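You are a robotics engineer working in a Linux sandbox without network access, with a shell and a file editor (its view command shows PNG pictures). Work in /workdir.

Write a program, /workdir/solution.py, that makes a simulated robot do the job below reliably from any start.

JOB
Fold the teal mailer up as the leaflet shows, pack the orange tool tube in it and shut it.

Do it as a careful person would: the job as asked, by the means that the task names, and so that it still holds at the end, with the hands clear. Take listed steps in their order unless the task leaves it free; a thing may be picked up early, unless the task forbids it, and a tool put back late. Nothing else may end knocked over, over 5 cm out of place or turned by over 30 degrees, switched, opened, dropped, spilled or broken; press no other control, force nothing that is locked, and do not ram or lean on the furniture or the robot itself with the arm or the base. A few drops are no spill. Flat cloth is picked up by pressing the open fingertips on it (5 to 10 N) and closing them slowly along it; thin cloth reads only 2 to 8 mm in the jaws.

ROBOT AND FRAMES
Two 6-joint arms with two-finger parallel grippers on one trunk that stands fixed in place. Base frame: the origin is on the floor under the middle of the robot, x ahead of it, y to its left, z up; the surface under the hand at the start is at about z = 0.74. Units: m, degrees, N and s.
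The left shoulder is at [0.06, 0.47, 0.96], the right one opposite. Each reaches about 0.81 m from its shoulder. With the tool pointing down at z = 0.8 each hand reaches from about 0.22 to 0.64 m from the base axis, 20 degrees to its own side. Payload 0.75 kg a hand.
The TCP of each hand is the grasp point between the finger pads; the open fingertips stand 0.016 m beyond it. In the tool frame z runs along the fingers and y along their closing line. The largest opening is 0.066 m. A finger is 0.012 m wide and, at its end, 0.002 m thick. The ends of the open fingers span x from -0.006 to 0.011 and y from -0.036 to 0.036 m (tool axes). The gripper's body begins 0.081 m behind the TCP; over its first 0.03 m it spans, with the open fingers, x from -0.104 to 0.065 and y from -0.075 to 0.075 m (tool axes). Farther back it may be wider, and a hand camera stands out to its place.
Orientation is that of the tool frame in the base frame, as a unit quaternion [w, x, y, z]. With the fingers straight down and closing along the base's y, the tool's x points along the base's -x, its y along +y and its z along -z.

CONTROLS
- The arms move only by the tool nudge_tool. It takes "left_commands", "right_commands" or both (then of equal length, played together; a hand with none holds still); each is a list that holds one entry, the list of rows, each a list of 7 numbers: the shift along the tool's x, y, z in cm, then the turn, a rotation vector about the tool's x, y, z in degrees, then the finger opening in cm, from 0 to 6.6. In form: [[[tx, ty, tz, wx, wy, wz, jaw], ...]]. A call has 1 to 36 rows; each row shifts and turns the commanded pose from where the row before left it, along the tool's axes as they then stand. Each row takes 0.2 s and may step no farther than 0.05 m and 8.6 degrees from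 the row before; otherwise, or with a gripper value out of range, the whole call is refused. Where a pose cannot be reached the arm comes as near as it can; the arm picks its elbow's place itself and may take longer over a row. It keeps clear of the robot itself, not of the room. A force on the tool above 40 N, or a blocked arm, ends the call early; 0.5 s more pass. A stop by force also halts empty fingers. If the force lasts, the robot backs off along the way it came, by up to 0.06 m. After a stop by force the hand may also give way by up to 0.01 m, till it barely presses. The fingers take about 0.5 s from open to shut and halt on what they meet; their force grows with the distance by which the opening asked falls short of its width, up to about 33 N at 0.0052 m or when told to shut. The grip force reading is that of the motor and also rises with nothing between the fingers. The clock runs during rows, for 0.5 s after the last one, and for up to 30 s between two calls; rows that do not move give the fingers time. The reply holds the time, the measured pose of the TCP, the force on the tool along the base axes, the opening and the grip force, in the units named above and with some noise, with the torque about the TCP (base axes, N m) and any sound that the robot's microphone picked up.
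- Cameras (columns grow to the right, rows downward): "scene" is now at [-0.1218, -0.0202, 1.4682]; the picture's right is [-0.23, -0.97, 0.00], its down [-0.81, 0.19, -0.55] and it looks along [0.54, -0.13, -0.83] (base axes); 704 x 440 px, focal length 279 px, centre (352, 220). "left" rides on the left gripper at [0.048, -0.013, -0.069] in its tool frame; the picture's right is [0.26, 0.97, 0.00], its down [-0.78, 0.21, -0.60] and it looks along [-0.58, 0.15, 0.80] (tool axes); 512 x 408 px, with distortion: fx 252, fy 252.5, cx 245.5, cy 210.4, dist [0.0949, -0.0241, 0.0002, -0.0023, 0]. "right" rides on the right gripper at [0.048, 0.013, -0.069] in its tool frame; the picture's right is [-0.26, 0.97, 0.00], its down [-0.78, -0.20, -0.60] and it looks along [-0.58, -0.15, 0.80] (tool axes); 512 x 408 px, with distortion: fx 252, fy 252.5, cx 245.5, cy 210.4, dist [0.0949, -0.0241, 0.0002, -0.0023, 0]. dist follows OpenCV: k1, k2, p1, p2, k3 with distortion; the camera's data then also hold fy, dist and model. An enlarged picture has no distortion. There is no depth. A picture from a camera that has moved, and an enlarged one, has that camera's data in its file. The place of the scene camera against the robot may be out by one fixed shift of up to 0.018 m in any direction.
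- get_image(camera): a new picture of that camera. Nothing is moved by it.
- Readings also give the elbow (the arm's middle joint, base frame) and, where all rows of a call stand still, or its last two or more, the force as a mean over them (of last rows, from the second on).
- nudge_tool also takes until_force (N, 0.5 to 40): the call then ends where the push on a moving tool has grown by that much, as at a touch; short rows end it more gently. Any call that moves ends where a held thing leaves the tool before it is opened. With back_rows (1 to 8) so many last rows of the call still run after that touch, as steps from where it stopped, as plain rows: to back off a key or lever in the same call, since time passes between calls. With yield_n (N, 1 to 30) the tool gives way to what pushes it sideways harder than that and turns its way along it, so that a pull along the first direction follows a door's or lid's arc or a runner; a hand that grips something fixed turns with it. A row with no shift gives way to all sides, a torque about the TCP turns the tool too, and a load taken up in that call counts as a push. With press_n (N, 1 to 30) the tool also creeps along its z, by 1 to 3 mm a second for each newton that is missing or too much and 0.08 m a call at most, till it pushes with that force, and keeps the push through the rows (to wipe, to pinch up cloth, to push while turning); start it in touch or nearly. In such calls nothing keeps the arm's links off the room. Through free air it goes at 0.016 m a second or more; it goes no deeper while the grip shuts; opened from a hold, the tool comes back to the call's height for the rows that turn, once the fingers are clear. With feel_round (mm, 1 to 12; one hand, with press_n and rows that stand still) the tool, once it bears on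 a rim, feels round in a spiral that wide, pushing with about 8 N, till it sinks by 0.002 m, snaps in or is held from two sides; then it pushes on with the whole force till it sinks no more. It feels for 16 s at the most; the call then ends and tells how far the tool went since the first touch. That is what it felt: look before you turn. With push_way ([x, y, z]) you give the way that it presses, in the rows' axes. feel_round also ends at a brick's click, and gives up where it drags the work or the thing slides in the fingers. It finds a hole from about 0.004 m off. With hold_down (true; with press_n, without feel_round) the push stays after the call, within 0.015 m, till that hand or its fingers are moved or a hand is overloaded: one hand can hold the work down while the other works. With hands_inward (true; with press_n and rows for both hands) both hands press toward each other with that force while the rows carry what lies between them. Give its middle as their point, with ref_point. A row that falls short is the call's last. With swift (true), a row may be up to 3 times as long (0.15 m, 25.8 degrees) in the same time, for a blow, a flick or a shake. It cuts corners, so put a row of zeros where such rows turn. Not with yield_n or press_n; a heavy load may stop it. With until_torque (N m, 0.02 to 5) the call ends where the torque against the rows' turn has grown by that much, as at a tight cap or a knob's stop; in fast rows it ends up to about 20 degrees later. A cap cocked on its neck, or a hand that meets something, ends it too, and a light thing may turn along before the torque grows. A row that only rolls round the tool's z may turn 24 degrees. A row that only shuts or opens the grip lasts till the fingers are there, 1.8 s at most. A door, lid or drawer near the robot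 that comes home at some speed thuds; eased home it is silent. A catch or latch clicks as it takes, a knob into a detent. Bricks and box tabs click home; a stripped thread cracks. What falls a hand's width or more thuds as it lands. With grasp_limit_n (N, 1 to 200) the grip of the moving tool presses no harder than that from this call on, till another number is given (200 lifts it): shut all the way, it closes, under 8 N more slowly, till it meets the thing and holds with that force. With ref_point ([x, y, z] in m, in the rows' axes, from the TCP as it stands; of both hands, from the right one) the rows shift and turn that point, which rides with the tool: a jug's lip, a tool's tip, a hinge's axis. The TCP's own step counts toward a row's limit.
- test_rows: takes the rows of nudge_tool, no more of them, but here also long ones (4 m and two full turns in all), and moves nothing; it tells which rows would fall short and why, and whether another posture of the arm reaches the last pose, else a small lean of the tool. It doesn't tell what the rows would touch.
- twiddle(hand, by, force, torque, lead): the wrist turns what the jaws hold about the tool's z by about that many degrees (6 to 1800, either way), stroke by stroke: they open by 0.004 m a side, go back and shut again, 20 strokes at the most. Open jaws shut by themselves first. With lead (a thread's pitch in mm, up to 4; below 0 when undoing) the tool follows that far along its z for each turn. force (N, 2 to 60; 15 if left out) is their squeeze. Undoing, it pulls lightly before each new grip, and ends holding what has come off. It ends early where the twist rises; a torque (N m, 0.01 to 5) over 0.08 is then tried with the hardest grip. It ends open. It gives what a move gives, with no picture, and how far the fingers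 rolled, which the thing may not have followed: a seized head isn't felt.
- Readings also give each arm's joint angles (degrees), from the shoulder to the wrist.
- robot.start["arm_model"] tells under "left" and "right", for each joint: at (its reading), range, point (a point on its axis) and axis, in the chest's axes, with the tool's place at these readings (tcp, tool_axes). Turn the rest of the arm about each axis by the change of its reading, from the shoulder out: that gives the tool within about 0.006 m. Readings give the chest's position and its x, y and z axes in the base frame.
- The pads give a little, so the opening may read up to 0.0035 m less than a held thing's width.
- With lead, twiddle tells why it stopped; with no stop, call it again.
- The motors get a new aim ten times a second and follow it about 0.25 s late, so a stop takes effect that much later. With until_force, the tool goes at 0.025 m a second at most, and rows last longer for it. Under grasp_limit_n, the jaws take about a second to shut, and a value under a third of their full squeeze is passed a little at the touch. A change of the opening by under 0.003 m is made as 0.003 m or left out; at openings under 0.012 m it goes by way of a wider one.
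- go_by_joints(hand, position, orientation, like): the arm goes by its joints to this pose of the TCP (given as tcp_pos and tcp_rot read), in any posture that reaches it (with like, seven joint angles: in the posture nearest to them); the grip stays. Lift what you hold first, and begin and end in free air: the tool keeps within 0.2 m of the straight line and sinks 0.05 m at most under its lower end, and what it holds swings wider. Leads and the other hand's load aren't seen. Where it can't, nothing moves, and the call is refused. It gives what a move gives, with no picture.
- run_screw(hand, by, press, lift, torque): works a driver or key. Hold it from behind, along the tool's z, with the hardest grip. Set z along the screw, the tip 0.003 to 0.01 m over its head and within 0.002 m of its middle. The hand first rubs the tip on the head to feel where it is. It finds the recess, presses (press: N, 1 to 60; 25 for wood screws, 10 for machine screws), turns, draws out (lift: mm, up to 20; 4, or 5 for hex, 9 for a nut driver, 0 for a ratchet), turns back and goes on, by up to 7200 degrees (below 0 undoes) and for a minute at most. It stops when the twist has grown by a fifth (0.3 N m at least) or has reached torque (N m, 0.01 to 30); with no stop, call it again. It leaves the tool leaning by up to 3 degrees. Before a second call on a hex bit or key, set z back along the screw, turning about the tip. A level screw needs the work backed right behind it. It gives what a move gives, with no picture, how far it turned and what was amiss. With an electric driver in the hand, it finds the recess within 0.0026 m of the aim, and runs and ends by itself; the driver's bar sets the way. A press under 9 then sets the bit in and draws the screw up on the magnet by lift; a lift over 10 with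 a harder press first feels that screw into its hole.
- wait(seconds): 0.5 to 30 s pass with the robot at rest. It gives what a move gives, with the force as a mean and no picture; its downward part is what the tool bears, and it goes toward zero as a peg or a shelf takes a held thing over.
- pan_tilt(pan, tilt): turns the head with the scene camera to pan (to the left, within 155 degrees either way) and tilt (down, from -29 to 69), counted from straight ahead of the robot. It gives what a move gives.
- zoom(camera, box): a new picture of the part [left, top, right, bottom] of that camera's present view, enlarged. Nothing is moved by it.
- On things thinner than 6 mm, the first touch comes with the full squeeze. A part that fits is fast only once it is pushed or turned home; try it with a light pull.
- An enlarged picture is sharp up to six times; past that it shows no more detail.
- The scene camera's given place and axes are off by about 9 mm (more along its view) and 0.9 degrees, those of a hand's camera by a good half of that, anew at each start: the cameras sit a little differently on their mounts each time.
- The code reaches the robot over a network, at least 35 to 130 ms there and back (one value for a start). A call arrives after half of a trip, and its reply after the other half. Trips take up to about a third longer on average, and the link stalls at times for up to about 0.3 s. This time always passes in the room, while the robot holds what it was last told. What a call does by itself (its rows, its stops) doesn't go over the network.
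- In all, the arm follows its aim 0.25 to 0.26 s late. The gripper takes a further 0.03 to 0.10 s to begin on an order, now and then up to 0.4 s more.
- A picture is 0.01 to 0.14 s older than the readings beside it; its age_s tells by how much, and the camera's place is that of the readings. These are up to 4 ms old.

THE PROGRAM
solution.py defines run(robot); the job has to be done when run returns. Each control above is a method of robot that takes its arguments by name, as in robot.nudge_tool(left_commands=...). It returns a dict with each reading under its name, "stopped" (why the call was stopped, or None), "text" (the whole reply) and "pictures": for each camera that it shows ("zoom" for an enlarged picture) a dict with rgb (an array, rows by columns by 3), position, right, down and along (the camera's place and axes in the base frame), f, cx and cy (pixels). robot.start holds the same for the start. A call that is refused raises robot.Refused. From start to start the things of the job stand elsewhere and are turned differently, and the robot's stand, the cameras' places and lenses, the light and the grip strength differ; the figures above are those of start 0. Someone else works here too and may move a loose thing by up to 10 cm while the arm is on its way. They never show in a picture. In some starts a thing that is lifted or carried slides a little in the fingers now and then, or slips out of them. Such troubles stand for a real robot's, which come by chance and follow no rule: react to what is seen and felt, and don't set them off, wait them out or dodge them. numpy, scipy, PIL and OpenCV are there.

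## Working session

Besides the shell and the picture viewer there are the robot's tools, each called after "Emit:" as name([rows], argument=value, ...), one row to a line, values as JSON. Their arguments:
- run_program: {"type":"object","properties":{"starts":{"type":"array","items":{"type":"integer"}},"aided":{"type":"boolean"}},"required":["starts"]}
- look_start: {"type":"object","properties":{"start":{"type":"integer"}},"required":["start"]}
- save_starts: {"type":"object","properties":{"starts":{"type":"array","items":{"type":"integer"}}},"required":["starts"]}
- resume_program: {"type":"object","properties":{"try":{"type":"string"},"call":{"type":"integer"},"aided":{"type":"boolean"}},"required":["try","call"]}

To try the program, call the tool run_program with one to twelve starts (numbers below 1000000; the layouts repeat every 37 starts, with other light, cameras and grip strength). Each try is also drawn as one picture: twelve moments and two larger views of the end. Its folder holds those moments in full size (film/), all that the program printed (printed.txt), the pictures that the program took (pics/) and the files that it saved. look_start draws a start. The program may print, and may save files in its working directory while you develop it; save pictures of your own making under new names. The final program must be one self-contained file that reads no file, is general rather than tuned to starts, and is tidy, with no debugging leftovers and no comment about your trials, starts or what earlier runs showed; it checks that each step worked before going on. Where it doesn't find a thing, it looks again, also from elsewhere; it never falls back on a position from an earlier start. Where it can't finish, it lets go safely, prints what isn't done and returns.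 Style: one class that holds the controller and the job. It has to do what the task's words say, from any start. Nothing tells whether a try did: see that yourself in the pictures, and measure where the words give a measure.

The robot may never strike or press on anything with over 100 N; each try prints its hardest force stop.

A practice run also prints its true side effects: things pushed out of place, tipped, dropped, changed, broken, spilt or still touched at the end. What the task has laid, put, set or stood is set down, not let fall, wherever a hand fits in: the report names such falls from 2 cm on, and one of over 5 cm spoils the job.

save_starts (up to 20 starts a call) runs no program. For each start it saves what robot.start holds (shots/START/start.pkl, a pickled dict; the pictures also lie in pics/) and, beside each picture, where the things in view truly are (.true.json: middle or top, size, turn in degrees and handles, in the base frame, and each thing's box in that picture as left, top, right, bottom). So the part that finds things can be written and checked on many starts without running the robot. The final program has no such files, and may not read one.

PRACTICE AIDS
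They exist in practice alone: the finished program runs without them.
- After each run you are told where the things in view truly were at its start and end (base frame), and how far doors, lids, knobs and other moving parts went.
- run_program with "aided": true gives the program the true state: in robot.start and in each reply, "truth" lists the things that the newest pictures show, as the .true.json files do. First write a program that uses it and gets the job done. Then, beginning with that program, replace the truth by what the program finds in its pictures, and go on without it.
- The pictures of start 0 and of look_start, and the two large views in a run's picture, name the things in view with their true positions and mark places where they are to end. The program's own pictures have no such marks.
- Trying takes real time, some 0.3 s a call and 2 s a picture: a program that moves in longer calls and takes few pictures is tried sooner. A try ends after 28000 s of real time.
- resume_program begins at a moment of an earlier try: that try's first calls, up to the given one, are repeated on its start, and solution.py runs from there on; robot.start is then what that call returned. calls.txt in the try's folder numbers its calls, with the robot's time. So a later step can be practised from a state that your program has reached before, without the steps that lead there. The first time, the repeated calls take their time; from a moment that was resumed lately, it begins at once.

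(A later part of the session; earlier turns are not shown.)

```bash
cd /workdir && cat ops.py
```

```text
from see import *

ENDS = {'back': 1, 'front': -1}
FLOOR_HOLD = (-12, 30, 3), (125, 22, 75)      # place and lean of a hand in the box that leaves the far side to the other one


class Ops(Eyes):
    # --------------------------------------------------- holding and sliding

    def approach(self, ways, **options):
        """Bring hands near the mailer, and make sure that it is still where it was."""
        self.reach(ways, **options)
        self.check_place(8, 4)

    def check_place(self, mm, degrees):
        origin, axes = self.origin, self.axes
        self.look()
        if 1000 * np.linalg.norm(self.origin - origin) > mm or abs(heading_of(axes.T @ self.axes)) > degrees:
            raise RuntimeError('the mailer has been moved')

    def slant(self):
        """How far to the front a hand goes for each mm up, so as to pass a standing lid that leans over the box."""
        return 0.3 * (self.angles['back wall'] > 60)

    def hold_down(self, spots, force):
        """Set closed fingertips on the card and press from the height at which they touch it; gives those heights."""
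        def way(hand, up, push=0):
            spot, R = spots[hand]
            return self.at(hand, spot + up * Z - self.end * self.slant() * max(up - 6, 0) * X, R, 0, -push * Z)

        self.approach({h: [way(h, 87), way(h, 60)] for h in spots})
        self.move({h: [way(h, 11)] for h in spots}, 100, 1)
        self.move({h: [way(h, 5.5 * abs(spots[h][1][2, 0]), 7)] for h in spots}, 30, 2)
        heights = {h: np.clip(self.where(h)[2] - spots[h][0][2] - 1, -3, 4) for h in spots}
        self.move({h: [way(h, heights[h], force)] for h in spots}, hold=1)
        return heights

    def hold(self, hand, spot, leaning, force=15):
        self.hold_down({hand: (spot, lean(*leaning))}, force)
        self.holder = hand
        self.look()

    def let_go(self, *hands):
        self.move({h: [self.rise(h, 1), self.rise(h, 10)] for h in hands}, 40)
        self.holder = None
        self.leave(*hands, way=Z - self.slant() * self.axes[:, 0])

    def back_off(self):
        """Open the jaws a little and draw each hand back along its fingers, then home; the one that holds goes last."""
        for hand, attempt in product(sorted(SIDE, key=lambda h: h == self.holder), range(5)):
            self.relax(hand)
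            tip, R, q = self.goal[hand]
            if np.linalg.norm(tip - self.home(hand, q)[0]) < 0.04:
                continue
            jaw = min(self.width(hand) + 16, 66) if self.width(hand) > self.jaw[hand] + 1 else self.jaw[hand]
            ways = {hand: [(tip + 0.002 * Z, R, jaw, 0 * Z), (tip + 0.01 * Z - 0.06 * R[:, 2], R, jaw, 0 * Z)]}
            if self.holder == OTHER[hand]:
                ways[self.holder] = [(*self.stay(self.holder)[:3], -8 * Z)]
            try:
                if attempt == 0 and self.jaw[hand] == 0 and self.width(hand) > 22:      # the tube is set down first
                    self.move({hand: [(np.r_[tip[:2], TABLE + 0.014], R, 0, 0 * Z)]}, 40, until_force=20)
                elif attempt < 4:
                    self.move(ways, 50, grasp_limit_n=200)
                    self.leave(hand, up=60)
                else:
                    self.jump(hand, self.home(hand, REST))
            except (RuntimeError, self.robot.Refused) as trouble:
                print(f'While backing off: {trouble}')
        self.holder = None

    def holds(self, hand):
        """The places and leans at which a hand may press on the mailer as it is folded now, the best first."""
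        leanings = (90, 20, 90), (110, 32, 90), (90, 8, 90), (130, 40, 110), (55, 30, 90), (50, 44, 90), (35, 40, 70)
        if self.rolled(hand):
            return product([(-15, 90, 57)], ((105, 25, 90), *leanings))
        if self.angles[hand + ' outer'] > 15:
            return [FLOOR_HOLD]
        if self.angles['back wall'] > 15:
            return product([(0, 170, 3), (35, 170, 3), (-35, 170, 3), (46, 162, 3)], leanings)
        return product([(0, 115, 3), (40, 115, 3), (-40, 115, 3), (80, 115, 3), (170, 100, 3), (170, 60, 3)], leanings)

    def slide(self, x, y):
        """Drag the mailer square to the robot at this place, with a hand on each side."""
        start, heading = self.origin, heading_of(self.axes)
        early = np.sign(start[0] - x)      # turn it where it is farthest from the leaflet
        poses = [(start + (k + early * k * (1 - k)) * ([x, y, TABLE] - start), turn(Z, (1 - k) * heading))
                 for k in np.linspace(0, 1, 7)]
        spots = {}
        for hand in SIDE:
            for place, leaning in self.holds(hand):
                way = [self.at(hand, place, lean(*leaning), 0, -7 * Z, pose=pose) for pose in poses]
                nearest = min(tip[0] - 0.1 * R[0, 2] - np.abs(R[0, :2]) @ [0.022, 0.077] for tip, R, *_ in way)
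                if nearest > 0.206 and self.within_reach(hand, way):      # the gripper's rail stays off the robot's deck
                    spots[hand] = place, lean(*leaning)
                    break
            else:
                return self.tug(OTHER[hand], np.clip(x - start[0], -0.07, 0.07))
        heights = self.hold_down(spots, 8)
        press = lambda h, pose: self.at(h, spots[h][0] + heights[h] * Z, spots[h][1], 0, -8 * Z, pose=pose)
        self.move({h: [press(h, pose) for pose in poses[1:]] for h in SIDE}, 50, 2)
        self.origin, self.axes = poses[-1]
        lead = np.zeros(3)      # the arms are soft, so they have to aim beyond the place
        for _ in range(4):
            self.look()
            miss = self.misplaced(x, y)
            if (np.abs(miss) < [3, 2.5, 1]).all():
                break
            lead = np.clip(lead - miss, -16, 16)
            pose = poses[-1][0] + [*lead[:2] / 1000, 0], turn(Z, lead[2])
            self.move({h: [press(h, pose)] for h in SIDE}, 30, 2)
        self.move({h: [(np.r_[self.true_tip(h)[0][:2], self.goal[h][0][2]], *self.stay(h)[1:])] for h in SIDE})
        self.let_go(*SIDE)

    def tug(self, hand, dx):
        """Shift the mailer with one hand, where the other one finds no hold on it."""
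        self.hold(hand, (-12, 60, 3), FLOOR_HOLD[1], 8)
        self.drag(dx, hand)
        self.let_go(hand)

    def drag(self, dx, *hands):
        """Shift the mailer ahead with the holds that these hands have on it."""
        before = self.true_tip(self.holder)[0]
        self.move({h: [(self.goal[h][0] + dx * X, *self.stay(h)[1:])] for h in hands}, 50, 2, trim=0)
        self.origin = self.origin + (self.true_tip(self.holder)[0] - before) * [1, 1, 0]
        self.note('dragged', *self.where('left'), self.width('left'), shot=1)

    def misplaced(self, x, y):
        return np.r_[1000 * (self.origin[:2] - [x, y]), heading_of(self.axes)]

    def pry(self, hand, hinge, length, top, R, near=UPRIGHT):
        """Push the lower finger against a flat panel's outer edge and carry that edge up by friction."""
        finger = np.sign(R[1, 1])

        def spot(r, z, inward=0, down=0):
            return self.at(hand, (hinge[0], hinge[1] + r, z), R, 66, (0, -inward, -down), finger)

        self.reach({hand: [spot(length + 10, 80), spot(length + 9, 10)]}, near=near)
        self.move({hand: [spot(length + 7, 2), spot(length + 6, -2, 0, 3)]}, 30, 2)
        z = self.where(hand, finger)[2]
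        self.move({hand: [spot(length - 1.5, z - 0.8, 4, 1), spot(length - 1.5, z - 0.8, 9)]}, 20, 2)
        give, r = self.where(hand, finger)[1] - hinge[1] - length, length - 1.5      # the whole mailer gives a little
        self.note('pry', z, give, shot=1)
        arc = [(a, np.interp(a, [20, 50], [9, 3])) for a in (4, 9, 14, 20, *np.linspace(28, top, 4))]
        self.move({hand: [spot(give + r * cos(a) + 1.5 * sin(a), z + 1.5 + r * sin(a) - 1.5 * cos(a), f * cos(a), f * sin(a))
                          for a, f in arc]}, 30, 5)
        self.note('pried', shot=1)
        self.move({hand: [spot((r + 12) * cos(top), (r + 12) * sin(top)), spot(length + 15, 25)]}, 80)

    # ------------------------------------------------------ the end walls

    def fork(self, hand, wall, r, v, behind, jaw=66, push=(0, 0, 0), lag=0):
        """The outer fingertip behind the wall at that angle, the hand reaching in from the side."""
        rise, swing = (np.interp(wall, (0, 20, 45, 75, 115, 140), row) for row in (
            (34, 28, 10, 0, 0, -5), (0, 3, 22, 30, 31, 32)))
        F = turn(-Y, wall)
        R = turn(-Y, wall - lag) @ turn(X, rise) @ turn(Z, -swing) @ lean(90, 90)
        return self.at(hand, np.array([56.5, 0, 1.5]) + F @ [r, v, -behind], R, jaw, F @ push, finger=1)

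    def fold_wall(self, end):
        self.end = ENDS[end]
        self.hold('right', *(((-16, 10, 3), (0, 0, -168)) if end == 'back' else ((14, 22, 3), (40, 4, -3))))
        self.raise_wall('left', end + ' wall', f'left {end} ear')
        if end == 'back':      # the lid is off the table now, so there is room to come away from the robot's deck
            self.drag(0.375 - self.origin[0], *SIDE)
        self.tip_wall('left')
        if self.stands[end]:
            self.overfold[end] += min(1.5 * (88 - self.stands[end]), 5)
        self.press_wall('right', end + ' wall', self.overfold[end])
        self.look(end + ' wall', f'left {end} ear', f'right {end} ear')
        self.stands[end] = self.angles[end + ' wall']

    def raise_wall(self, hand, wall, ear):
        """Pry the ear up, lift the wall by it, then get a finger behind the wall itself and grip it."""
        way = lambda a, v, behind=2, r=42, jaw=66: self.fork(hand, a, r, v, behind, jaw, lag=min(a / 4, 5, 16 - a / 3))
        first = np.clip(self.angles[wall] - 8 + 1.1 * min(self.angles[ear], 0), 9, 55)
        if self.angles[wall] > 15:
            self.reach({hand: [way(first, 200, -50, 90), way(first, 165)]}, near=-UPRIGHT)
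        else:
            if self.angles[ear] < 9:
                self.pry(hand, (78, 90.5), 53.5, 36, lean(90, 15))
                self.leave(hand, up=30)
                self.look(ear)
                if self.angles[ear] < 7:
                    raise RuntimeError(f'the {ear} did not come up')
            self.reach({hand: [way(0, 200, -60, 38), way(0, 165, -14, 38)]}, near=-UPRIGHT)
            self.move({hand: [way(0, 145, -5, 38), way(0, 120, -2, 38), way(0, 89, -1, 38)]}, 50, 1)
            self.note('under', *self.where(hand, 1), shot=1)
            self.move({hand: [way(a, 88, r=38) for a in (10, 20, 30, 42)]}, 25, 3)
            self.note('up', *self.where(hand, 1), shot=1)
            self.move({hand: [way(20, 92)]}, 30)
        self.move({hand: [way(first, 96), way(first, 76)]}, 30, 1)
        self.note('in', *self.where(hand, 1), shot=1)
        arc = ((25, 76), (40, 76, 2, 42, 55), (55, 76, 2, 43, 32), (62, 76, 2, 43, 12))
        self.follow(hand, [way(*a) for a in arc if a[0] > first], rounds=2)
        self.note('arc', *self.where(hand, 1), shot=1)
        self.move({hand: [way(62, 76, 3, 43, 0)]}, hold=3, trim=0)
        self.note('grip', *self.where(hand), self.width(hand), shot=1)
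        if self.width(hand) < 1:
            raise RuntimeError(f'the {wall} is not in the jaws')

    def tip_wall(self, hand):
        """Lead the gripped wall past the upright; the push toward its crease keeps the floor on the table."""
        def way(a):
            down, lag, drive = (np.interp(a, (55, 80, 100, 140), row) for row in ((2, 18, 20, 10), (-5, -8, -4, 8), (1, 4, 6, 10)))
            return self.fork(hand, a, 43, 77, 1.5, 0, (-down, 0, drive), lag)

        holder = OTHER[hand]
        self.move({hand: [way(70), way(82)]}, 20, 1, 20)
        self.move({holder: [self.rise(holder, 1), self.rise(holder, 10)]}, 40)
        self.holder = None
        tip, R, _ = self.goal[holder]
        self.move({holder: [(tip + self.axes @ step, R, 0, 0 * Z) for step in ([-0.02, 0, 0.07], [-0.03, 0.18 * SIDE[holder], 0.1])]})
        self.leave(holder, up=10)
        self.note('alone', *self.where(hand), shot=1)
        self.move({hand: [way(a) for a in (95, 108, 122, 135)]}, 20, 1, 20)
        self.note('tipped', *self.where(hand), self.width(hand))

    def press_wall(self, hand, wall, most):
        """Take the tipped wall over from the other hand and press it so far that it springs back to upright."""
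        def way(a, force=0, gap=0, r=43, ahead=0, pose=None):
            return self.at(hand, np.array([56.5, 0, 1.5]) + turn(-Y, a) @ [r, 22, -2 - gap], R, 0, (-ahead, 0, -force), pose=pose)

        other, R, force, dwell = OTHER[hand], lean(65, 20), 12, 0
        if self.width(other) < 1:
            raise RuntimeError(f'the {wall} has slipped from the jaws')
        self.angles[wall] = 130
        self.look()
        self.reach({hand: [self.at(hand, (50, 170, 150), R), self.at(hand, (45, 22, 80), R), way(133, 0, 14)]})
        # The finger must not slip down the wall, or the mailer shoots away under it: it pushes ahead, against the grip.
        tip, turned, _, push = grip = self.stay(other)
        self.move({hand: [way(134), way(143, force + 3, ahead=8)],
                   other: [grip, (tip - 0.003 * Z, turned, 0, push + 5 * self.end * self.axes[:, 0])]}, 30, 1)
        self.note('both', *self.where(hand), shot=1)
        self.move({hand: [way(146, force + 4, ahead=5), way(148, force + 2, ahead=2)],
                   other: [self.fork(other, 143, r, v, 8, 16, lag=15) for r, v in ((43, 77), (85, 155))]}, 80)
        self.note('handed', *self.where(hand), shot=1)
        self.leave(other, up=30)
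        self.angles[wall] = 142
        self.check_place(25, 12)
        pose = self.origin, self.axes
        for _ in range(10):
            self.move({hand: [way(most + 3, force, pose=pose)]}, 25, 6)
            self.check_place(25, 12)
            u, _, z = self.where(hand) - [56.5, 0, 1.5]
            r = np.hypot(u, z)
            short = most - np.degrees(np.arctan2(z, u) + 5.8 / r)      # the card's middle lies 5.8 mm under the fingertips' middle
            self.note('pressed', force, short, *self.where(hand), shot=1)
            dwell += int(short < 1.5) + int(short < -3)
            if dwell >= 4:
                break
            force = np.clip(force + 0.9 * np.clip(short, -4, 5), 3, 27)
        r = np.clip(r, 32, 43)
        self.move({hand: [way(135, 6, r=r), way(120, 2, r=r), way(100, r=r + 2), way(85), way(80, 0, 10)]}, 30)
        self.angles[wall] = 88
        self.move({hand: [self.at(hand, (85, 60, 70), R), self.at(hand, (85, 190, 130), R)]})
        self.leave(hand, up=10)

    def nudge_wall(self, end, to):
        """Push a standing wall in or out to an angle; the crease's friction keeps part of that."""
        hand, now = 'left', self.angles[end + ' wall']
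        R, side = turn(-Y, 84) @ turn(Z, -33) @ lean(90, 90), np.sign(to - now)

        def way(wall, v, r=40, push=0):
            F = turn(-Y, wall)
            return self.at(hand, np.array([56.5, 0, 1.5]) + F @ [r, v, -3 * side], R, 0, F @ Z * push * side)

        self.hold('right', (-12, 22, 3), (140, 7, 183))
< truncated lines 268-325 >
...           self.raise_side(hand)
            else:
                self.reach({hand: [self.roller(hand, 25, 16, 0, (0, 0), s=75, tilt=60, jaw=50)]}, near=-UPRIGHT)
            self.roll_side(hand)
        self.latch_side(hand)
        self.tabs[hand] += self.clicks - clicks
        self.let_go(OTHER[hand])

    def raise_side(self, hand):
        """Pry the flap's end up, reach under it and stand the outer wall up."""
        flat = lambda v, z: self.at(hand, (-10, v, z), self.astride(57, 0), 66, finger=-1)

        def way(a, tilt, gap=0, r=42):
            p = np.array([-10, 93.5, 1.5]) + turn(X, a) @ [0, r, -2.5 - gap]
            return self.at(hand, p, self.astride(tilt, 0), 66, finger=-1)

        self.pry(hand, (0, 150), 56.5, 55, self.astride(15, 0), -UPRIGHT)
        self.move({hand: [flat(235, 40)]}, 80)
        self.look(hand)
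        if self.angles[hand + ' top'] + self.angles[hand + ' inner'] + 2 * self.angles[hand + ' outer'] < 5:
            raise RuntimeError(f'the {hand} flap did not come up')
        self.move({hand: [flat(222, 6)]}, 80)
        self.move({hand: [flat(205, 3), flat(190, 4), flat(170, 10), flat(150, 14), flat(135, 14)]}, 40, 1)
        self.note('under', *self.where(hand, -1), shot=1)
        self.move({hand: [way(45, 50), way(65, 44), way(84, 36)]}, 40, 5)
        self.note('up', *self.where(hand, -1), shot=1)
        self.move({hand: [way(60, 40), way(40, 44), way(40, 44, 6), way(40, 50, 18, 125)]}, 80)
        self.note('free', shot=1)

    def roll_side(self, hand):
        """Roll the flap over the ears and down inside them."""
        way = lambda *a, **k: self.roller(hand, *a, **k)
        self.move({hand: [way(25, 16, 0, (0, 0), s=75, tilt=60, jaw=50), way(31, 16, 0, (0, 0), s=40, tilt=64, jaw=50)]}, 80)
        for a in ((58, 28, 0, (-2, 0)), (74, 48, 0, (-3, -1))):
            self.move({hand: [way(*a, s=40, tilt=64, jaw=52)]}, 40, 1, 20)
            self.note('roll', *a[:2], *self.where(hand, 1), shot=a[0] > 60)
        for a in ((85, 75, 44, (-5, -2)), (87, 110, 38, (-5, -4)), (87, 140, 25, (-5, -4)), (88, 158, 17, (-4, -1))):
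            self.move({hand: [way(*a)]}, 30, 1, 20)
            self.note('roll', *a[:2], *self.where(hand, 1), shot=1)
            if self.miss(hand) > 13:
                raise RuntimeError(f'the {hand} flap has caught on the ears')

    def latch_side(self, hand):
        """Pinch the doubled wall, so that its tabs stand over their slots, then press its top till they click in."""
        def way(z, push=0, jaw=0, u=-26, v=90, tilt=5):
            return self.at(hand, (u, v, z), self.astride(tilt, 11), jaw, push * Z)

        for enough in (9.3, 9.3, 9.8, 10.3, 10.3):
            self.move({hand: [way(20, 1)]}, 30, 3, grasp_limit_n=200)
            width = self.width(hand)
            self.note('pinch', *self.where(hand), width, shot=1)
            if width < enough:
                break
            v = 96 - width / 2      # the tabs rub on the floor; leaning the jaws outward lifts the inner wall off it
            self.move({hand: [way(21, 1, v=v, tilt=np.clip(width + 1, 13, 19))]}, 30, 2, 20)
            self.note('lean', *self.where(hand), self.width(hand), shot=1)
            self.move({hand: [way(21, 1, v=v)]}, 30, 1, 20, grasp_limit_n=8)
        self.move({hand: [way(18, -6), way(15, -17)]}, 20, 3, grasp_limit_n=10)
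        self.note('shear', *self.where(hand), self.width(hand), shot=1)
        self.move({hand: [way(15, -6), way(15, 0, 26)]}, hold=1, grasp_limit_n=200)
        top = lambda z, push=0: way(z, push, 0, -15, 87.5, 8)
        self.move({hand: [way(70, 0, 26), top(68)]}, 80, 1)
        self.note('open', shot=1)
        self.move({hand: [top(57, -4), top(56, -18)]}, 30, 4)
        self.note('seated', *self.where(hand), shot=1)
        self.move({hand: [top(57), top(75)]}, 50)
        self.leave(hand, up=30)

    # ------------------------------------------------------------ the tube

    def take_tube(self, hand, R):
        """Grip the tube across its middle."""
        place = self.tube[0]
        way = lambda back, jaw: (place + 0.011 * Z - back / 1000 * R[:, 2], R, jaw, 0 * Z)
        self.reach({hand: [way(110, 56), way(60, 56)]})
        seen = self.spot_tube(place)
        if seen and np.linalg.norm(seen[0] - place) > 0.012 and np.linalg.norm(self.doubted - place) > 0.006:
            self.doubted = place      # if it is found here again, the hand has only hidden a part of it
            raise RuntimeError('the tube may have been moved')
        self.move({hand: [way(0, 56)]}, 60, 1)
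        self.move({hand: [way(0, 0)]}, hold=4)
        self.note('took', self.width(hand), shot=1)

    def carry(self, hand, way, speed=100):
        for point in way:
            if self.width(hand) < 20:
                raise RuntimeError('the tube is not in the jaws')
            self.move({hand: [point]}, speed, 1)

    def park_tube(self):
        """Carry the tube, just above the bench, out of the blank's way; the right hand passes it on if need be."""
        (place, axes), heading = self.tube, heading_of(self.tube[1])
        leanings = sorted(product(range(0, 56, 5), (0, 8, -8, 15, -15)), key=lambda a: a[0] + 2 * abs(a[1]))
        for hand, goal in (('left', self.parking), ('right', np.array([0.38, 0.02, TABLE]))):
            for (pitch, side), azimuth, swing in product(leanings, (heading, heading + 180), (30, 0, 60, -30)):
                R = turn(axes[:, 0], side) @ lean(azimuth, pitch, azimuth + 180 * (pitch > 20))
                point = lambda p, z, share=0: (p + z / 1000 * Z, turn(Z, share * swing * SIDE[hand]) @ R, 0, 0 * Z)
                way = [point(place, 36), point(np.minimum(place, [0.45, 1, 1]), 36), point(goal, 36, 1), point(goal, 18, 1)]
                if cos(azimuth) < 0.3 and self.within_reach(hand, [point(place - 0.11 * R[:, 2], 11), point(place, 11), *way]):
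                    self.take_tube(hand, R)
                    self.carry(hand, way)
                    self.carry(hand, [point(goal, 10, 1)], 30)
                    self.tube = goal, axes
                    tip, R, _ = self.goal[hand]
                    self.move({hand: [(tip, R, 45, 0 * Z), (tip, R, 45, 0 * Z), (tip - 0.04 * R[:, 2], R, 45, 0 * Z)]}, 80)
                    return self.leave(hand, up=40)
        raise RuntimeError('the tube is out of reach')

    def in_box(self, u, v, z, jaw=0):
        return self.at('left', (u, v, z), lean(170, 12, -90), jaw)

    def pack_tube(self):
        """Bring the tube over the box, and see how it sits in the jaws before it goes in."""
        R = lean(0, 0, (heading_of(self.tube[1]) + 155) % 180 - 155)
        self.take_tube('left', R)
        self.carry('left', [self.rise('left', 15), self.in_box(-30, 290, 40), self.in_box(-35, 230, 90), self.in_box(-25, 0, 90)])
        tip, turned = self.true_tip('left')
        self.tube = self.tube[0], turned @ R.T @ self.tube[1]
        seen = self.spot_tube(np.array([*tip[:2], TABLE]), 1000 * (tip[2] - TABLE) - 11, self.tube[1])
        self.look()
        v = np.clip(1000 * (tip - seen[0]) @ self.axes[:, 1], -40, 40) if seen else 0
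        self.note('offset', v)
        self.carry('left', [self.in_box(-20, v, 80), self.in_box(-9, v, 35)], 60)
        self.lay_tube(v)

    def centre_tube(self):
        """Shift the tube to the middle of the box, where the lid's wings pass its ends."""
        u, v, _ = 1000 * (self.tube[0] - self.origin) @ self.axes
        self.approach({'left': [self.in_box(-40, 170, 130, 38), self.in_box(-30, v, 100, 38)]})
        self.move({'left': [self.in_box(u - 3, v, 65, 38), self.in_box(u, v, 17, 38)]}, 50, 1)
        self.move({'left': [self.in_box(u, v, 17)]}, hold=3)
        self.carry('left', [self.in_box(u, v, 23), self.in_box(-9, 0, 23)], 30)
        self.lay_tube(0, 17)

    def lay_tube(self, v, z=14):
        self.carry('left', [self.in_box(-9, v, z)], 30)
        self.tube = self.origin, self.tube[1]
        self.note('down', *self.where('left'), shot=1)
        self.move({'left': [self.in_box(-9, v, z, 33)]}, hold=2)
        self.move({'left': [self.in_box(-12, v, 65, 33), self.in_box(-30, 0, 100, 33), self.in_box(-40, 170, 130, 33)]}, 100)
        self.leave('left', up=10)

    # ------------------------------------------------------------- the lid

    def fold_wing(self, hand):
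        """With the lid's top in the other hand, sweep the wing forward with one finger and pinch it to the lid."""
        holder, R = OTHER[hand], turn(-Y, 90) @ turn(Z, -15) @ lean(90, 90)
        top = lambda v, z, jaw, push=0, u=57: self.at(holder, (u, v, z), lean(90, 38, 90), jaw, -push * Z)
        way = lambda n, out, jaw, z=122, push=0: self.at(hand, (56.5 - n, 82.5 + out, z), R, jaw, -push * Y, -1)
        self.approach({holder: [top(140, 250, 50), top(20, 232, 50)]})
        self.move({holder: [top(-15, 167, 50)]}, 80)
        self.move({holder: [top(-15, 167, 0)]}, hold=3)
        self.move({holder: [top(-15, 167, 0, 4, 66), top(-15, 166, 0, 9, 70)]}, hold=1)
        if self.width(holder) < 1:
            raise RuntimeError('the lid is not in the jaws')
        self.holder = holder
        self.note('lid held', *self.where(holder), self.width(holder), shot=1)
        self.reach({hand: [way(-18, 120, 0, 160), way(-20, 70, 0, 135)]}, near=-UPRIGHT)
        for n, out, jaw, push in ((-18, 34, 0, 0), (2, 34, 14, 0), (16, 28, 30, 2), (24, 17, 42, 3), (25, 4, 46, 4),
                                  (22, -10, 44, 5), (15, -20, 36, 5)):
            self.move({hand: [way(n, out, jaw, push=push)]}, 35, 1)
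            self.note('wing', shot=n in (24, 15))
        self.move({hand: [way(-5, -24, 0, push=3)]}, hold=3)
        self.note('pinched', self.width(hand), shot=1)
        self.robot.wait(seconds=2)
        self.move({hand: [way(14, -22, 36), way(22, 10, 40, 124), way(20, 70, 40, 140)]}, 60)
        self.leave(hand, up=30)
        self.move({holder: [top(-15, 167, 0), top(-15, 167, 30), top(20, 232, 30), top(140, 250, 30)]}, 80)
        self.holder = None
        self.leave(holder, up=1)

    def shut_lid(self):
        self.hold('right', (-5, 90, 57), (95, 35, 90), 13)
        self.look('lid')
        lid = self.angles['lid']
        if lid < 15 and self.angles['tuck'] < 30:
            self.fold_tuck('left')
            self.tilt_lid('left')
        else:
            self.reach({'left': [self.at('left', (-10, v, 230), lean(90, 25, -90), 50) for v in (150, -10)]})
            if lid < 62:
                self.catch_lid('left', lid)
        if lid < 62:
            self.lead_lid('left')
        self.press_lid('left')
        self.let_go('right')

    def fold_tuck(self, hand):
        """Bend the tuck flap forward in the jaws; it must stay springy, for its push on the front wall keeps the lid shut."""
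        def way(tuck, tool, jaw, push=0, gap=0, r=33):
            p = 109.3 * Z + r * along(tuck) + (2 + gap) * along(tuck - 90)
            return self.at(hand, p + [56.5, 20, 54.7], turn(-Y, tool) @ lean(90, 19, -90), jaw, -push * p / np.linalg.norm(p), 1)

        self.reach({hand: [self.at(hand, (50, 150, 245), lean(90, 19, -90), 40), way(0, 0, 40, gap=18, r=68)]})
        self.move({hand: [way(0, 0, 40, gap=18)]}, 80)
        self.move({hand: [way(0, 0, 0, gap=-1)]}, hold=3)
        self.note('grip', self.width(hand), shot=1)
        if self.width(hand) < 1:
            raise RuntimeError('the tuck flap is not in the jaws')
        self.move({hand: [way(tuck, tool, 0, push) for tuck, tool, push in (
            (15, 20, 3), (40, 45, 8), (70, 65, 10), (90, 72, 12), (105, 76, 14))]}, 30, 8, 20)
        self.note('tuck', shot=1)
        self.move({hand: [way(55, 55, 0), way(50, 50, 24, gap=9), way(50, 50, 24, gap=9, r=70), way(15, 15, 0, r=70)]}, 50)
        self.note('bent', shot=1)

    def on_lid(self, hand, p, tilt, jaw, push, finger):
        """A fingertip's corner at p from the lid's crease, the tool leaning so far to the front."""
        side = np.interp(tilt, (0, 22), (30, 8))
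        return self.at(hand, p + [56.5, -10, 54.7] + 5.3 * sin(side) * along(tilt), turn(-Y, tilt) @ lean(90, side, -90), jaw, push, finger)

    def wedge(self, hand, lid, tuck, push=0, gap=0, spare=0, r=35):
        """One fingertip on the lid and the other on its tuck flap, at these crease angles."""
        tilt = np.clip(lid + tuck / 2 - 90, 0, 28)
        p = 109.3 * along(lid) + r * along(lid + tuck) + (1.5 + gap) * along(lid + tuck - 90)
        jaw = min((p @ along(lid + 90) + 1.5) / cos(lid - tilt) - 1.4 + spare, 66)
        return self.on_lid(hand, p + 0.8 * along(tilt + 90), tilt, jaw, -push * p / np.linalg.norm(p), -1)

    def tilt_lid(self, hand):
        """Get astride the upright lid's top, close its tuck flap and tip the two forward."""
        self.move({hand: [self.wedge(hand, 0, tuck, gap=6, spare=20, r=r) for tuck, r in ((21, 66), (28, 40))]}, 60)
        self.follow(hand, [self.wedge(hand, *a) for a in (
            (3, 50, 1, 0, 14, 40), (6, 66, 2, 0, 12, 40), (8, 84, 4, 0, 10, 38), (8, 100, 4, 0, 5),
            (12, 108, 4), (22, 108, 4), (33, 108, 4), (44, 110, 4))], rounds=0)
        self.note('tilted', self.width(hand), shot=1)

    def catch_lid(self, hand, lid):
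        """Push a half-shut lid to a known angle with one finger, then close its tuck flap with the other."""
        way = lambda a, up=0: self.on_lid(hand, 95 * along(a) + 2 * along(a - 90) + up * Z, 0, 56, 0 * Z, 1)
        arc = np.linspace(max(lid - 20, 0), 54, 4)
        self.move({hand: [way(arc[0], 45), *map(way, arc)]}, 50, 1)
        self.note('caught', shot=1)
        self.follow(hand, [self.wedge(hand, 54, tuck, 3, r=30) for tuck in (75, 90, 103)], rounds=0)
        self.note('closed', self.width(hand), shot=1)

    def lead_lid(self, hand):
        """Lead lid and tuck flap down together, till the flap's end is inside the front wall."""
        for lid, tuck, r in ((54, 113, 35), (61, 113, 35), (67, 111, 33), (71, 109, 30), (74, 106, 25)):
            way = self.wedge(hand, lid, tuck, 4, r=r)
            self.follow(hand, [way], rounds=1)
            self.note('shut', lid, tuck, self.width(hand) - way[2], shot=1)
            if self.miss(hand) > 12 or self.width(hand) > way[2] + 10:
                raise RuntimeError('the tuck flap has missed the box')

    def press_lid(self, hand):
        """Lift the front finger off the tuck flap and over the front wall, while the other one pushes the lid home."""
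        for a, r, tilt, jaw, force in ((75, 79, 12, 36, 2), (77, 84, 5, 50, 3), (84, 86, 4, 56, 4), (90, 86, 4, 56, 9)):
            way = self.on_lid(hand, r * along(a) + 2 * along(a - 90), tilt, jaw, force * along(a + 90), 1)
            self.move({hand: [way]}, 30, 1 if a < 90 else 10, trim=0.5)
            self.note('shut', a, shot=1)
            if self.true_tip(hand)[0][2] - way[0][2] > 0.014:
                raise RuntimeError('the lid is stuck')
        self.move({hand: [self.rise(hand, 1), self.rise(hand, 50)]}, 40)
        self.leave(hand)
```

```bash
cd /workdir && sed -n 262,330p ops.py; cat job.py
```

```text
        def way(wall, v, r=40, push=0):
            F = turn(-Y, wall)
            return self.at(hand, np.array([56.5, 0, 1.5]) + F @ [r, v, -3 * side], R, 0, F @ Z * push * side)

        self.hold('right', (-12, 22, 3), (140, 7, 183))
        self.end, clear = ENDS[end], now - 24 * side
        self.reach({hand: [way(clear, 200, 125), way(clear, 140, 80)]}, near=-UPRIGHT)
        self.move({hand: [way(clear, 72)]}, 80)
        self.move({hand: [way(to, 72, push=3)]}, 30, 8)
        self.note('pushed', *self.where(hand), shot=1)
        self.move({hand: [way(now - 12 * side, 72)]}, 15)
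        self.move({hand: [way(clear, 72), way(clear, 150, 85)]}, 80)
        self.leave(hand, up=30)
        self.let_go('right')

    def fold_ear(self, hand, end):
        """Sweep the ear inward with one finger, low down so that its wall stays put, then pinch it to the wall."""
        def way(n, v, jaw, r=24, wall=84, push=(0, 0, 0)):
            F = turn(-Y, wall)
            R = turn(-Y, 85) @ turn(Z, -32) @ lean(90, 90)
            return self.at(hand, np.array([56.5, 0, 1.5]) + F @ [r, v, n], R, jaw, F @ push, -1)

        self.hold(OTHER[hand], (-12, 22, 3), (140, 7, 183))
        self.end, ear = ENDS[end], min(self.angles[f'{hand} {end} ear'], 0)
        back = 53 * sin(ear) - 14
        self.reach({hand: [way(0, 200, 0, 130), way(back, 180, 0, 80)]}, near=-UPRIGHT)
        self.move({hand: [way(back, 170, 0, 55), way(back, 90 + 38 * cos(ear), 0)]}, 100, 1)
        for a in ((back / 2, 130, 0), (4, 133, 14), (19, 127, 30), (29, 115, 42), (32, 100, 46), (30, 86, 44, 25), (22, 75, 36, 26)):
            self.move({hand: [way(*a)]}, 35, 1)
            self.note('sweep', shot=a[0] in (19, 32, 22))
        self.move({hand: [way(3, 75, 0, 26, 89, (0, -3, 0))]}, hold=3)
        self.note('pinched', *self.where(hand), self.width(hand), shot=1)
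        self.move({hand: [way(22, 74, 36, 25, 89), way(26, 100, 36, 25, 89), way(24, 160, 36, 75)]}, 60)
        self.leave(hand, up=30)
        self.let_go(OTHER[hand])

    # ----------------------------------------------------- the side walls

    @staticmethod
    def astride(tilt, pitch):
        """The tool across a side wall, leaning outward, its camera bracket toward the front."""
        return lean(90, tilt) @ turn(Y, pitch) @ turn(Z, 180)

    def roller(self, hand, outer, bend, r, push, s=42, tilt=None, jaw=None):
        """One fingertip on the side flap's last panel and the other behind its outer wall, at these crease angles."""
        way = lambda a: np.array([0, cos(a), sin(a)])
        hinge = np.array([-26, 93.5, 1.5])
        inner = hinge + 53.5 * way(outer) + 7 * way(outer + bend / 2) + s * way(outer + bend) - 2 * way(outer + bend + 90)
        if tilt is None:
            span = inner - (hinge + r * way(outer) - 2 * way(outer + 90))
            tilt, jaw = np.degrees(np.arctan2(span[2], -span[1])), np.linalg.norm(span) - 1.5
        return self.at(hand, inner, self.astride(max(tilt, 5), 11), jaw, (0, *push), finger=1)

    def fold_side(self, hand):
        self.hold(OTHER[hand], *FLOOR_HOLD)
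        clicks = self.clicks
        if self.rolled(hand):
            self.reach({hand: [self.at(hand, (-26, v, z), self.astride(5, 11), 30) for v, z in ((190, 130), (90, 75))]}, near=-UPRIGHT)
            self.move({hand: [self.at(hand, (-26, 90, 23), self.astride(5, 11), 30)]}, 60)
        else:
            self.tabs[hand] = 0
            if self.angles[hand + ' outer'] < 25:
                self.raise_side(hand)
            else:
                self.reach({hand: [self.roller(hand, 25, 16, 0, (0, 0), s=75, tilt=60, jaw=50)]}, near=-UPRIGHT)
            self.roll_side(hand)
        self.latch_side(hand)
        self.tabs[hand] += self.clicks - clicks
from ops import *


class Job(Ops):
    def __init__(self, robot):
        self.robot, self.reply = robot, robot.start
        self.fault = dict(left=np.zeros(18), right=np.zeros(18), scene=np.zeros(6))
        self.sights, self.places, self.wide, self.pan = [], [], None, None
        self.jaw = {h: self.width(h) for h in SIDE}
        self.sent, self.goal, self.push, self.drift, self.trim = {}, {}, {}, {}, {}
        self.origin, self.axes, self.angles = np.array([0.3, 0, TABLE]), np.eye(3), dict(FLAT)
        self.end = 1      # -1 mirrors the waypoints from the back of the mailer to its front
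        self.tube = self.gap = self.foot = self.wood = self.parking = None
        self.calibrated = self.packed = False
        self.overfold = dict(back=149, front=150)      # how far each end wall is pressed over
        self.stands = dict(back=0, front=0)            # and where it stood after that
        self.doubted = np.zeros(3)                     # where the tube last seemed to have left its place
        self.holder = None                             # the hand that holds the mailer down
        self.clicks, self.tabs, self.tries = 0, Counter(), Counter()
        self.resync()

    # ------------------------------------------------------------- the job

    def survey(self):
        for hand in SIDE:
            self.jump(hand, self.home(hand, REST))
        self.find_blank(range(-180, 180, 5))
        self.calibrate((WIDE_VIEWS, UPRIGHT))
        self.study_bench()
        self.parking = np.array([0.49, min(self.gap + 0.24, 0.41), TABLE])

    def refine(self):
        self.calibrate((WIDE_VIEWS + CLOSE_VIEWS, UPRIGHT), (FLIPPED_VIEWS, -UPRIGHT))
        self.calibrated = True

    def lane(self, edge, least):
        """The y nearest the middle at which a finger prying at this edge keeps off the gap in the bench."""
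        return min((y for y in np.arange(least, 0.1, 0.002) if not -0.016 < self.gap - y - edge < 0.025), key=abs)

    def placing(self, x, y, slack=1):
        """The step that slides the mailer to this place, or None if it lies there."""
        if (np.abs(self.misplaced(x, y)) > slack * np.array([10, 6, 3])).any():
            return 'slide the mailer', lambda: self.slide(x, y), ()

    def next_step(self):
        """What to do next, going by the last look: its name, its action and the creases that it may move."""
        angles = self.angles
        if not self.packed:
            self.find_tube()
            u, v, _ = np.abs(1000 * (self.tube[0] - self.origin) @ self.axes)
            if all(map(self.rolled, SIDE)) and u < 45 and v < 30:
                if v > 5.5 and self.tries['centre the tube'] < 3:
                    return 'centre the tube', self.centre_tube, ()
                self.packed = True
            elif np.linalg.norm(self.tube[0] - self.parking) > 0.03:
                return 'put the tube aside', self.park_tube, ()
        for end, x in (('back', np.clip(self.foot - 0.285, 0.28, 0.345)), ('front', 0.42)):
            if self.stands[end] < (83 if end == 'back' else 85):
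                return (self.placing(x, self.lane(0.144, -0.03)) or (not self.calibrated and ('measure the arms', self.refine, ()))
                        or (f'raise the {end} wall', lambda: self.fold_wall(end), (end + ' wall', f'left {end} ear', f'right {end} ear')))
        home = 0.385, self.lane(0.2065, max(self.gap - 0.27, 0))
        for hand, end in product(SIDE, ENDS):
            wall, ear = end + ' wall', f'{hand} {end} ear'
            if angles[ear] < 80 and angles[hand + ' outer'] < 25:
                name = f'ease the {wall} for the {ear}'
                if not 74 < angles[wall] < 89.5 and self.tries[name] < 4:
                    to = 95 if angles[wall] < 84 else 78 - 12 * self.tries[name]
                    return self.placing(*home, 1.5) or (name, lambda: self.nudge_wall(end, to), (wall,))
                return self.placing(*home, 1.5) or (f'fold the {ear}', lambda: self.fold_ear(hand, end), (ear,))
        for hand in SIDE:
            if self.rolled(hand) and self.tabs[hand] < 2 and self.tries[f'latch the {hand} side'] < 3:
                return self.placing(*home, 3) or (f'latch the {hand} side', lambda: self.fold_side(hand), (hand,))
            if not self.rolled(hand):
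                name, tried = f'bring the back wall upright for the {hand} side', self.tries[f'fold the {hand} side']
                if step := self.placing(*home, 3 if tried else 1.3 if hand == 'left' else 2):
                    return step
                if angles['back wall'] < (84 if tried else 85.5) and self.tries[name] < min(2 + tried, 5):
                    return name, lambda: self.nudge_wall('back', 94), ('back wall',)
                return f'fold the {hand} side', lambda: self.fold_side(hand), (hand,)
        for hand in SIDE:
            if angles[hand + ' wing'] < 85 and angles['lid'] < 20:
                return self.placing(*home, 2.5) or (f'fold the {hand} wing', lambda: self.fold_wing(hand), (hand + ' wing', hand))
        if not self.packed:
            return self.placing(*home, 2.5) or ('pack the tube', self.pack_tube, ())
        if angles['lid'] < 88:
            return self.placing(*home, 2.5) or ('shut the lid', self.shut_lid, ('lid',))

    def work(self):
        while step := self.next_step():
            name, act, creases = step
            self.tries[name] += 1
            self.note('STEP ' + name)
            if self.tries[name] > (16 if name == 'slide the mailer' else 5):
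                raise RuntimeError(f'could not {name}')
            try:
                act()
            except (RuntimeError, self.robot.Refused) as trouble:
                print(f'While trying to {name}: {trouble}')
                self.back_off()
            self.end = 1
            self.look(*creases)
            self.note('DONE')


def run(robot):
    job = Job(robot)
    try:
        job.survey()
        job.work()
        print('The mailer is folded, packed and shut.')
    except (RuntimeError, robot.Refused) as trouble:
        print(f'The job is not finished: {trouble}.')
        job.back_off()
```

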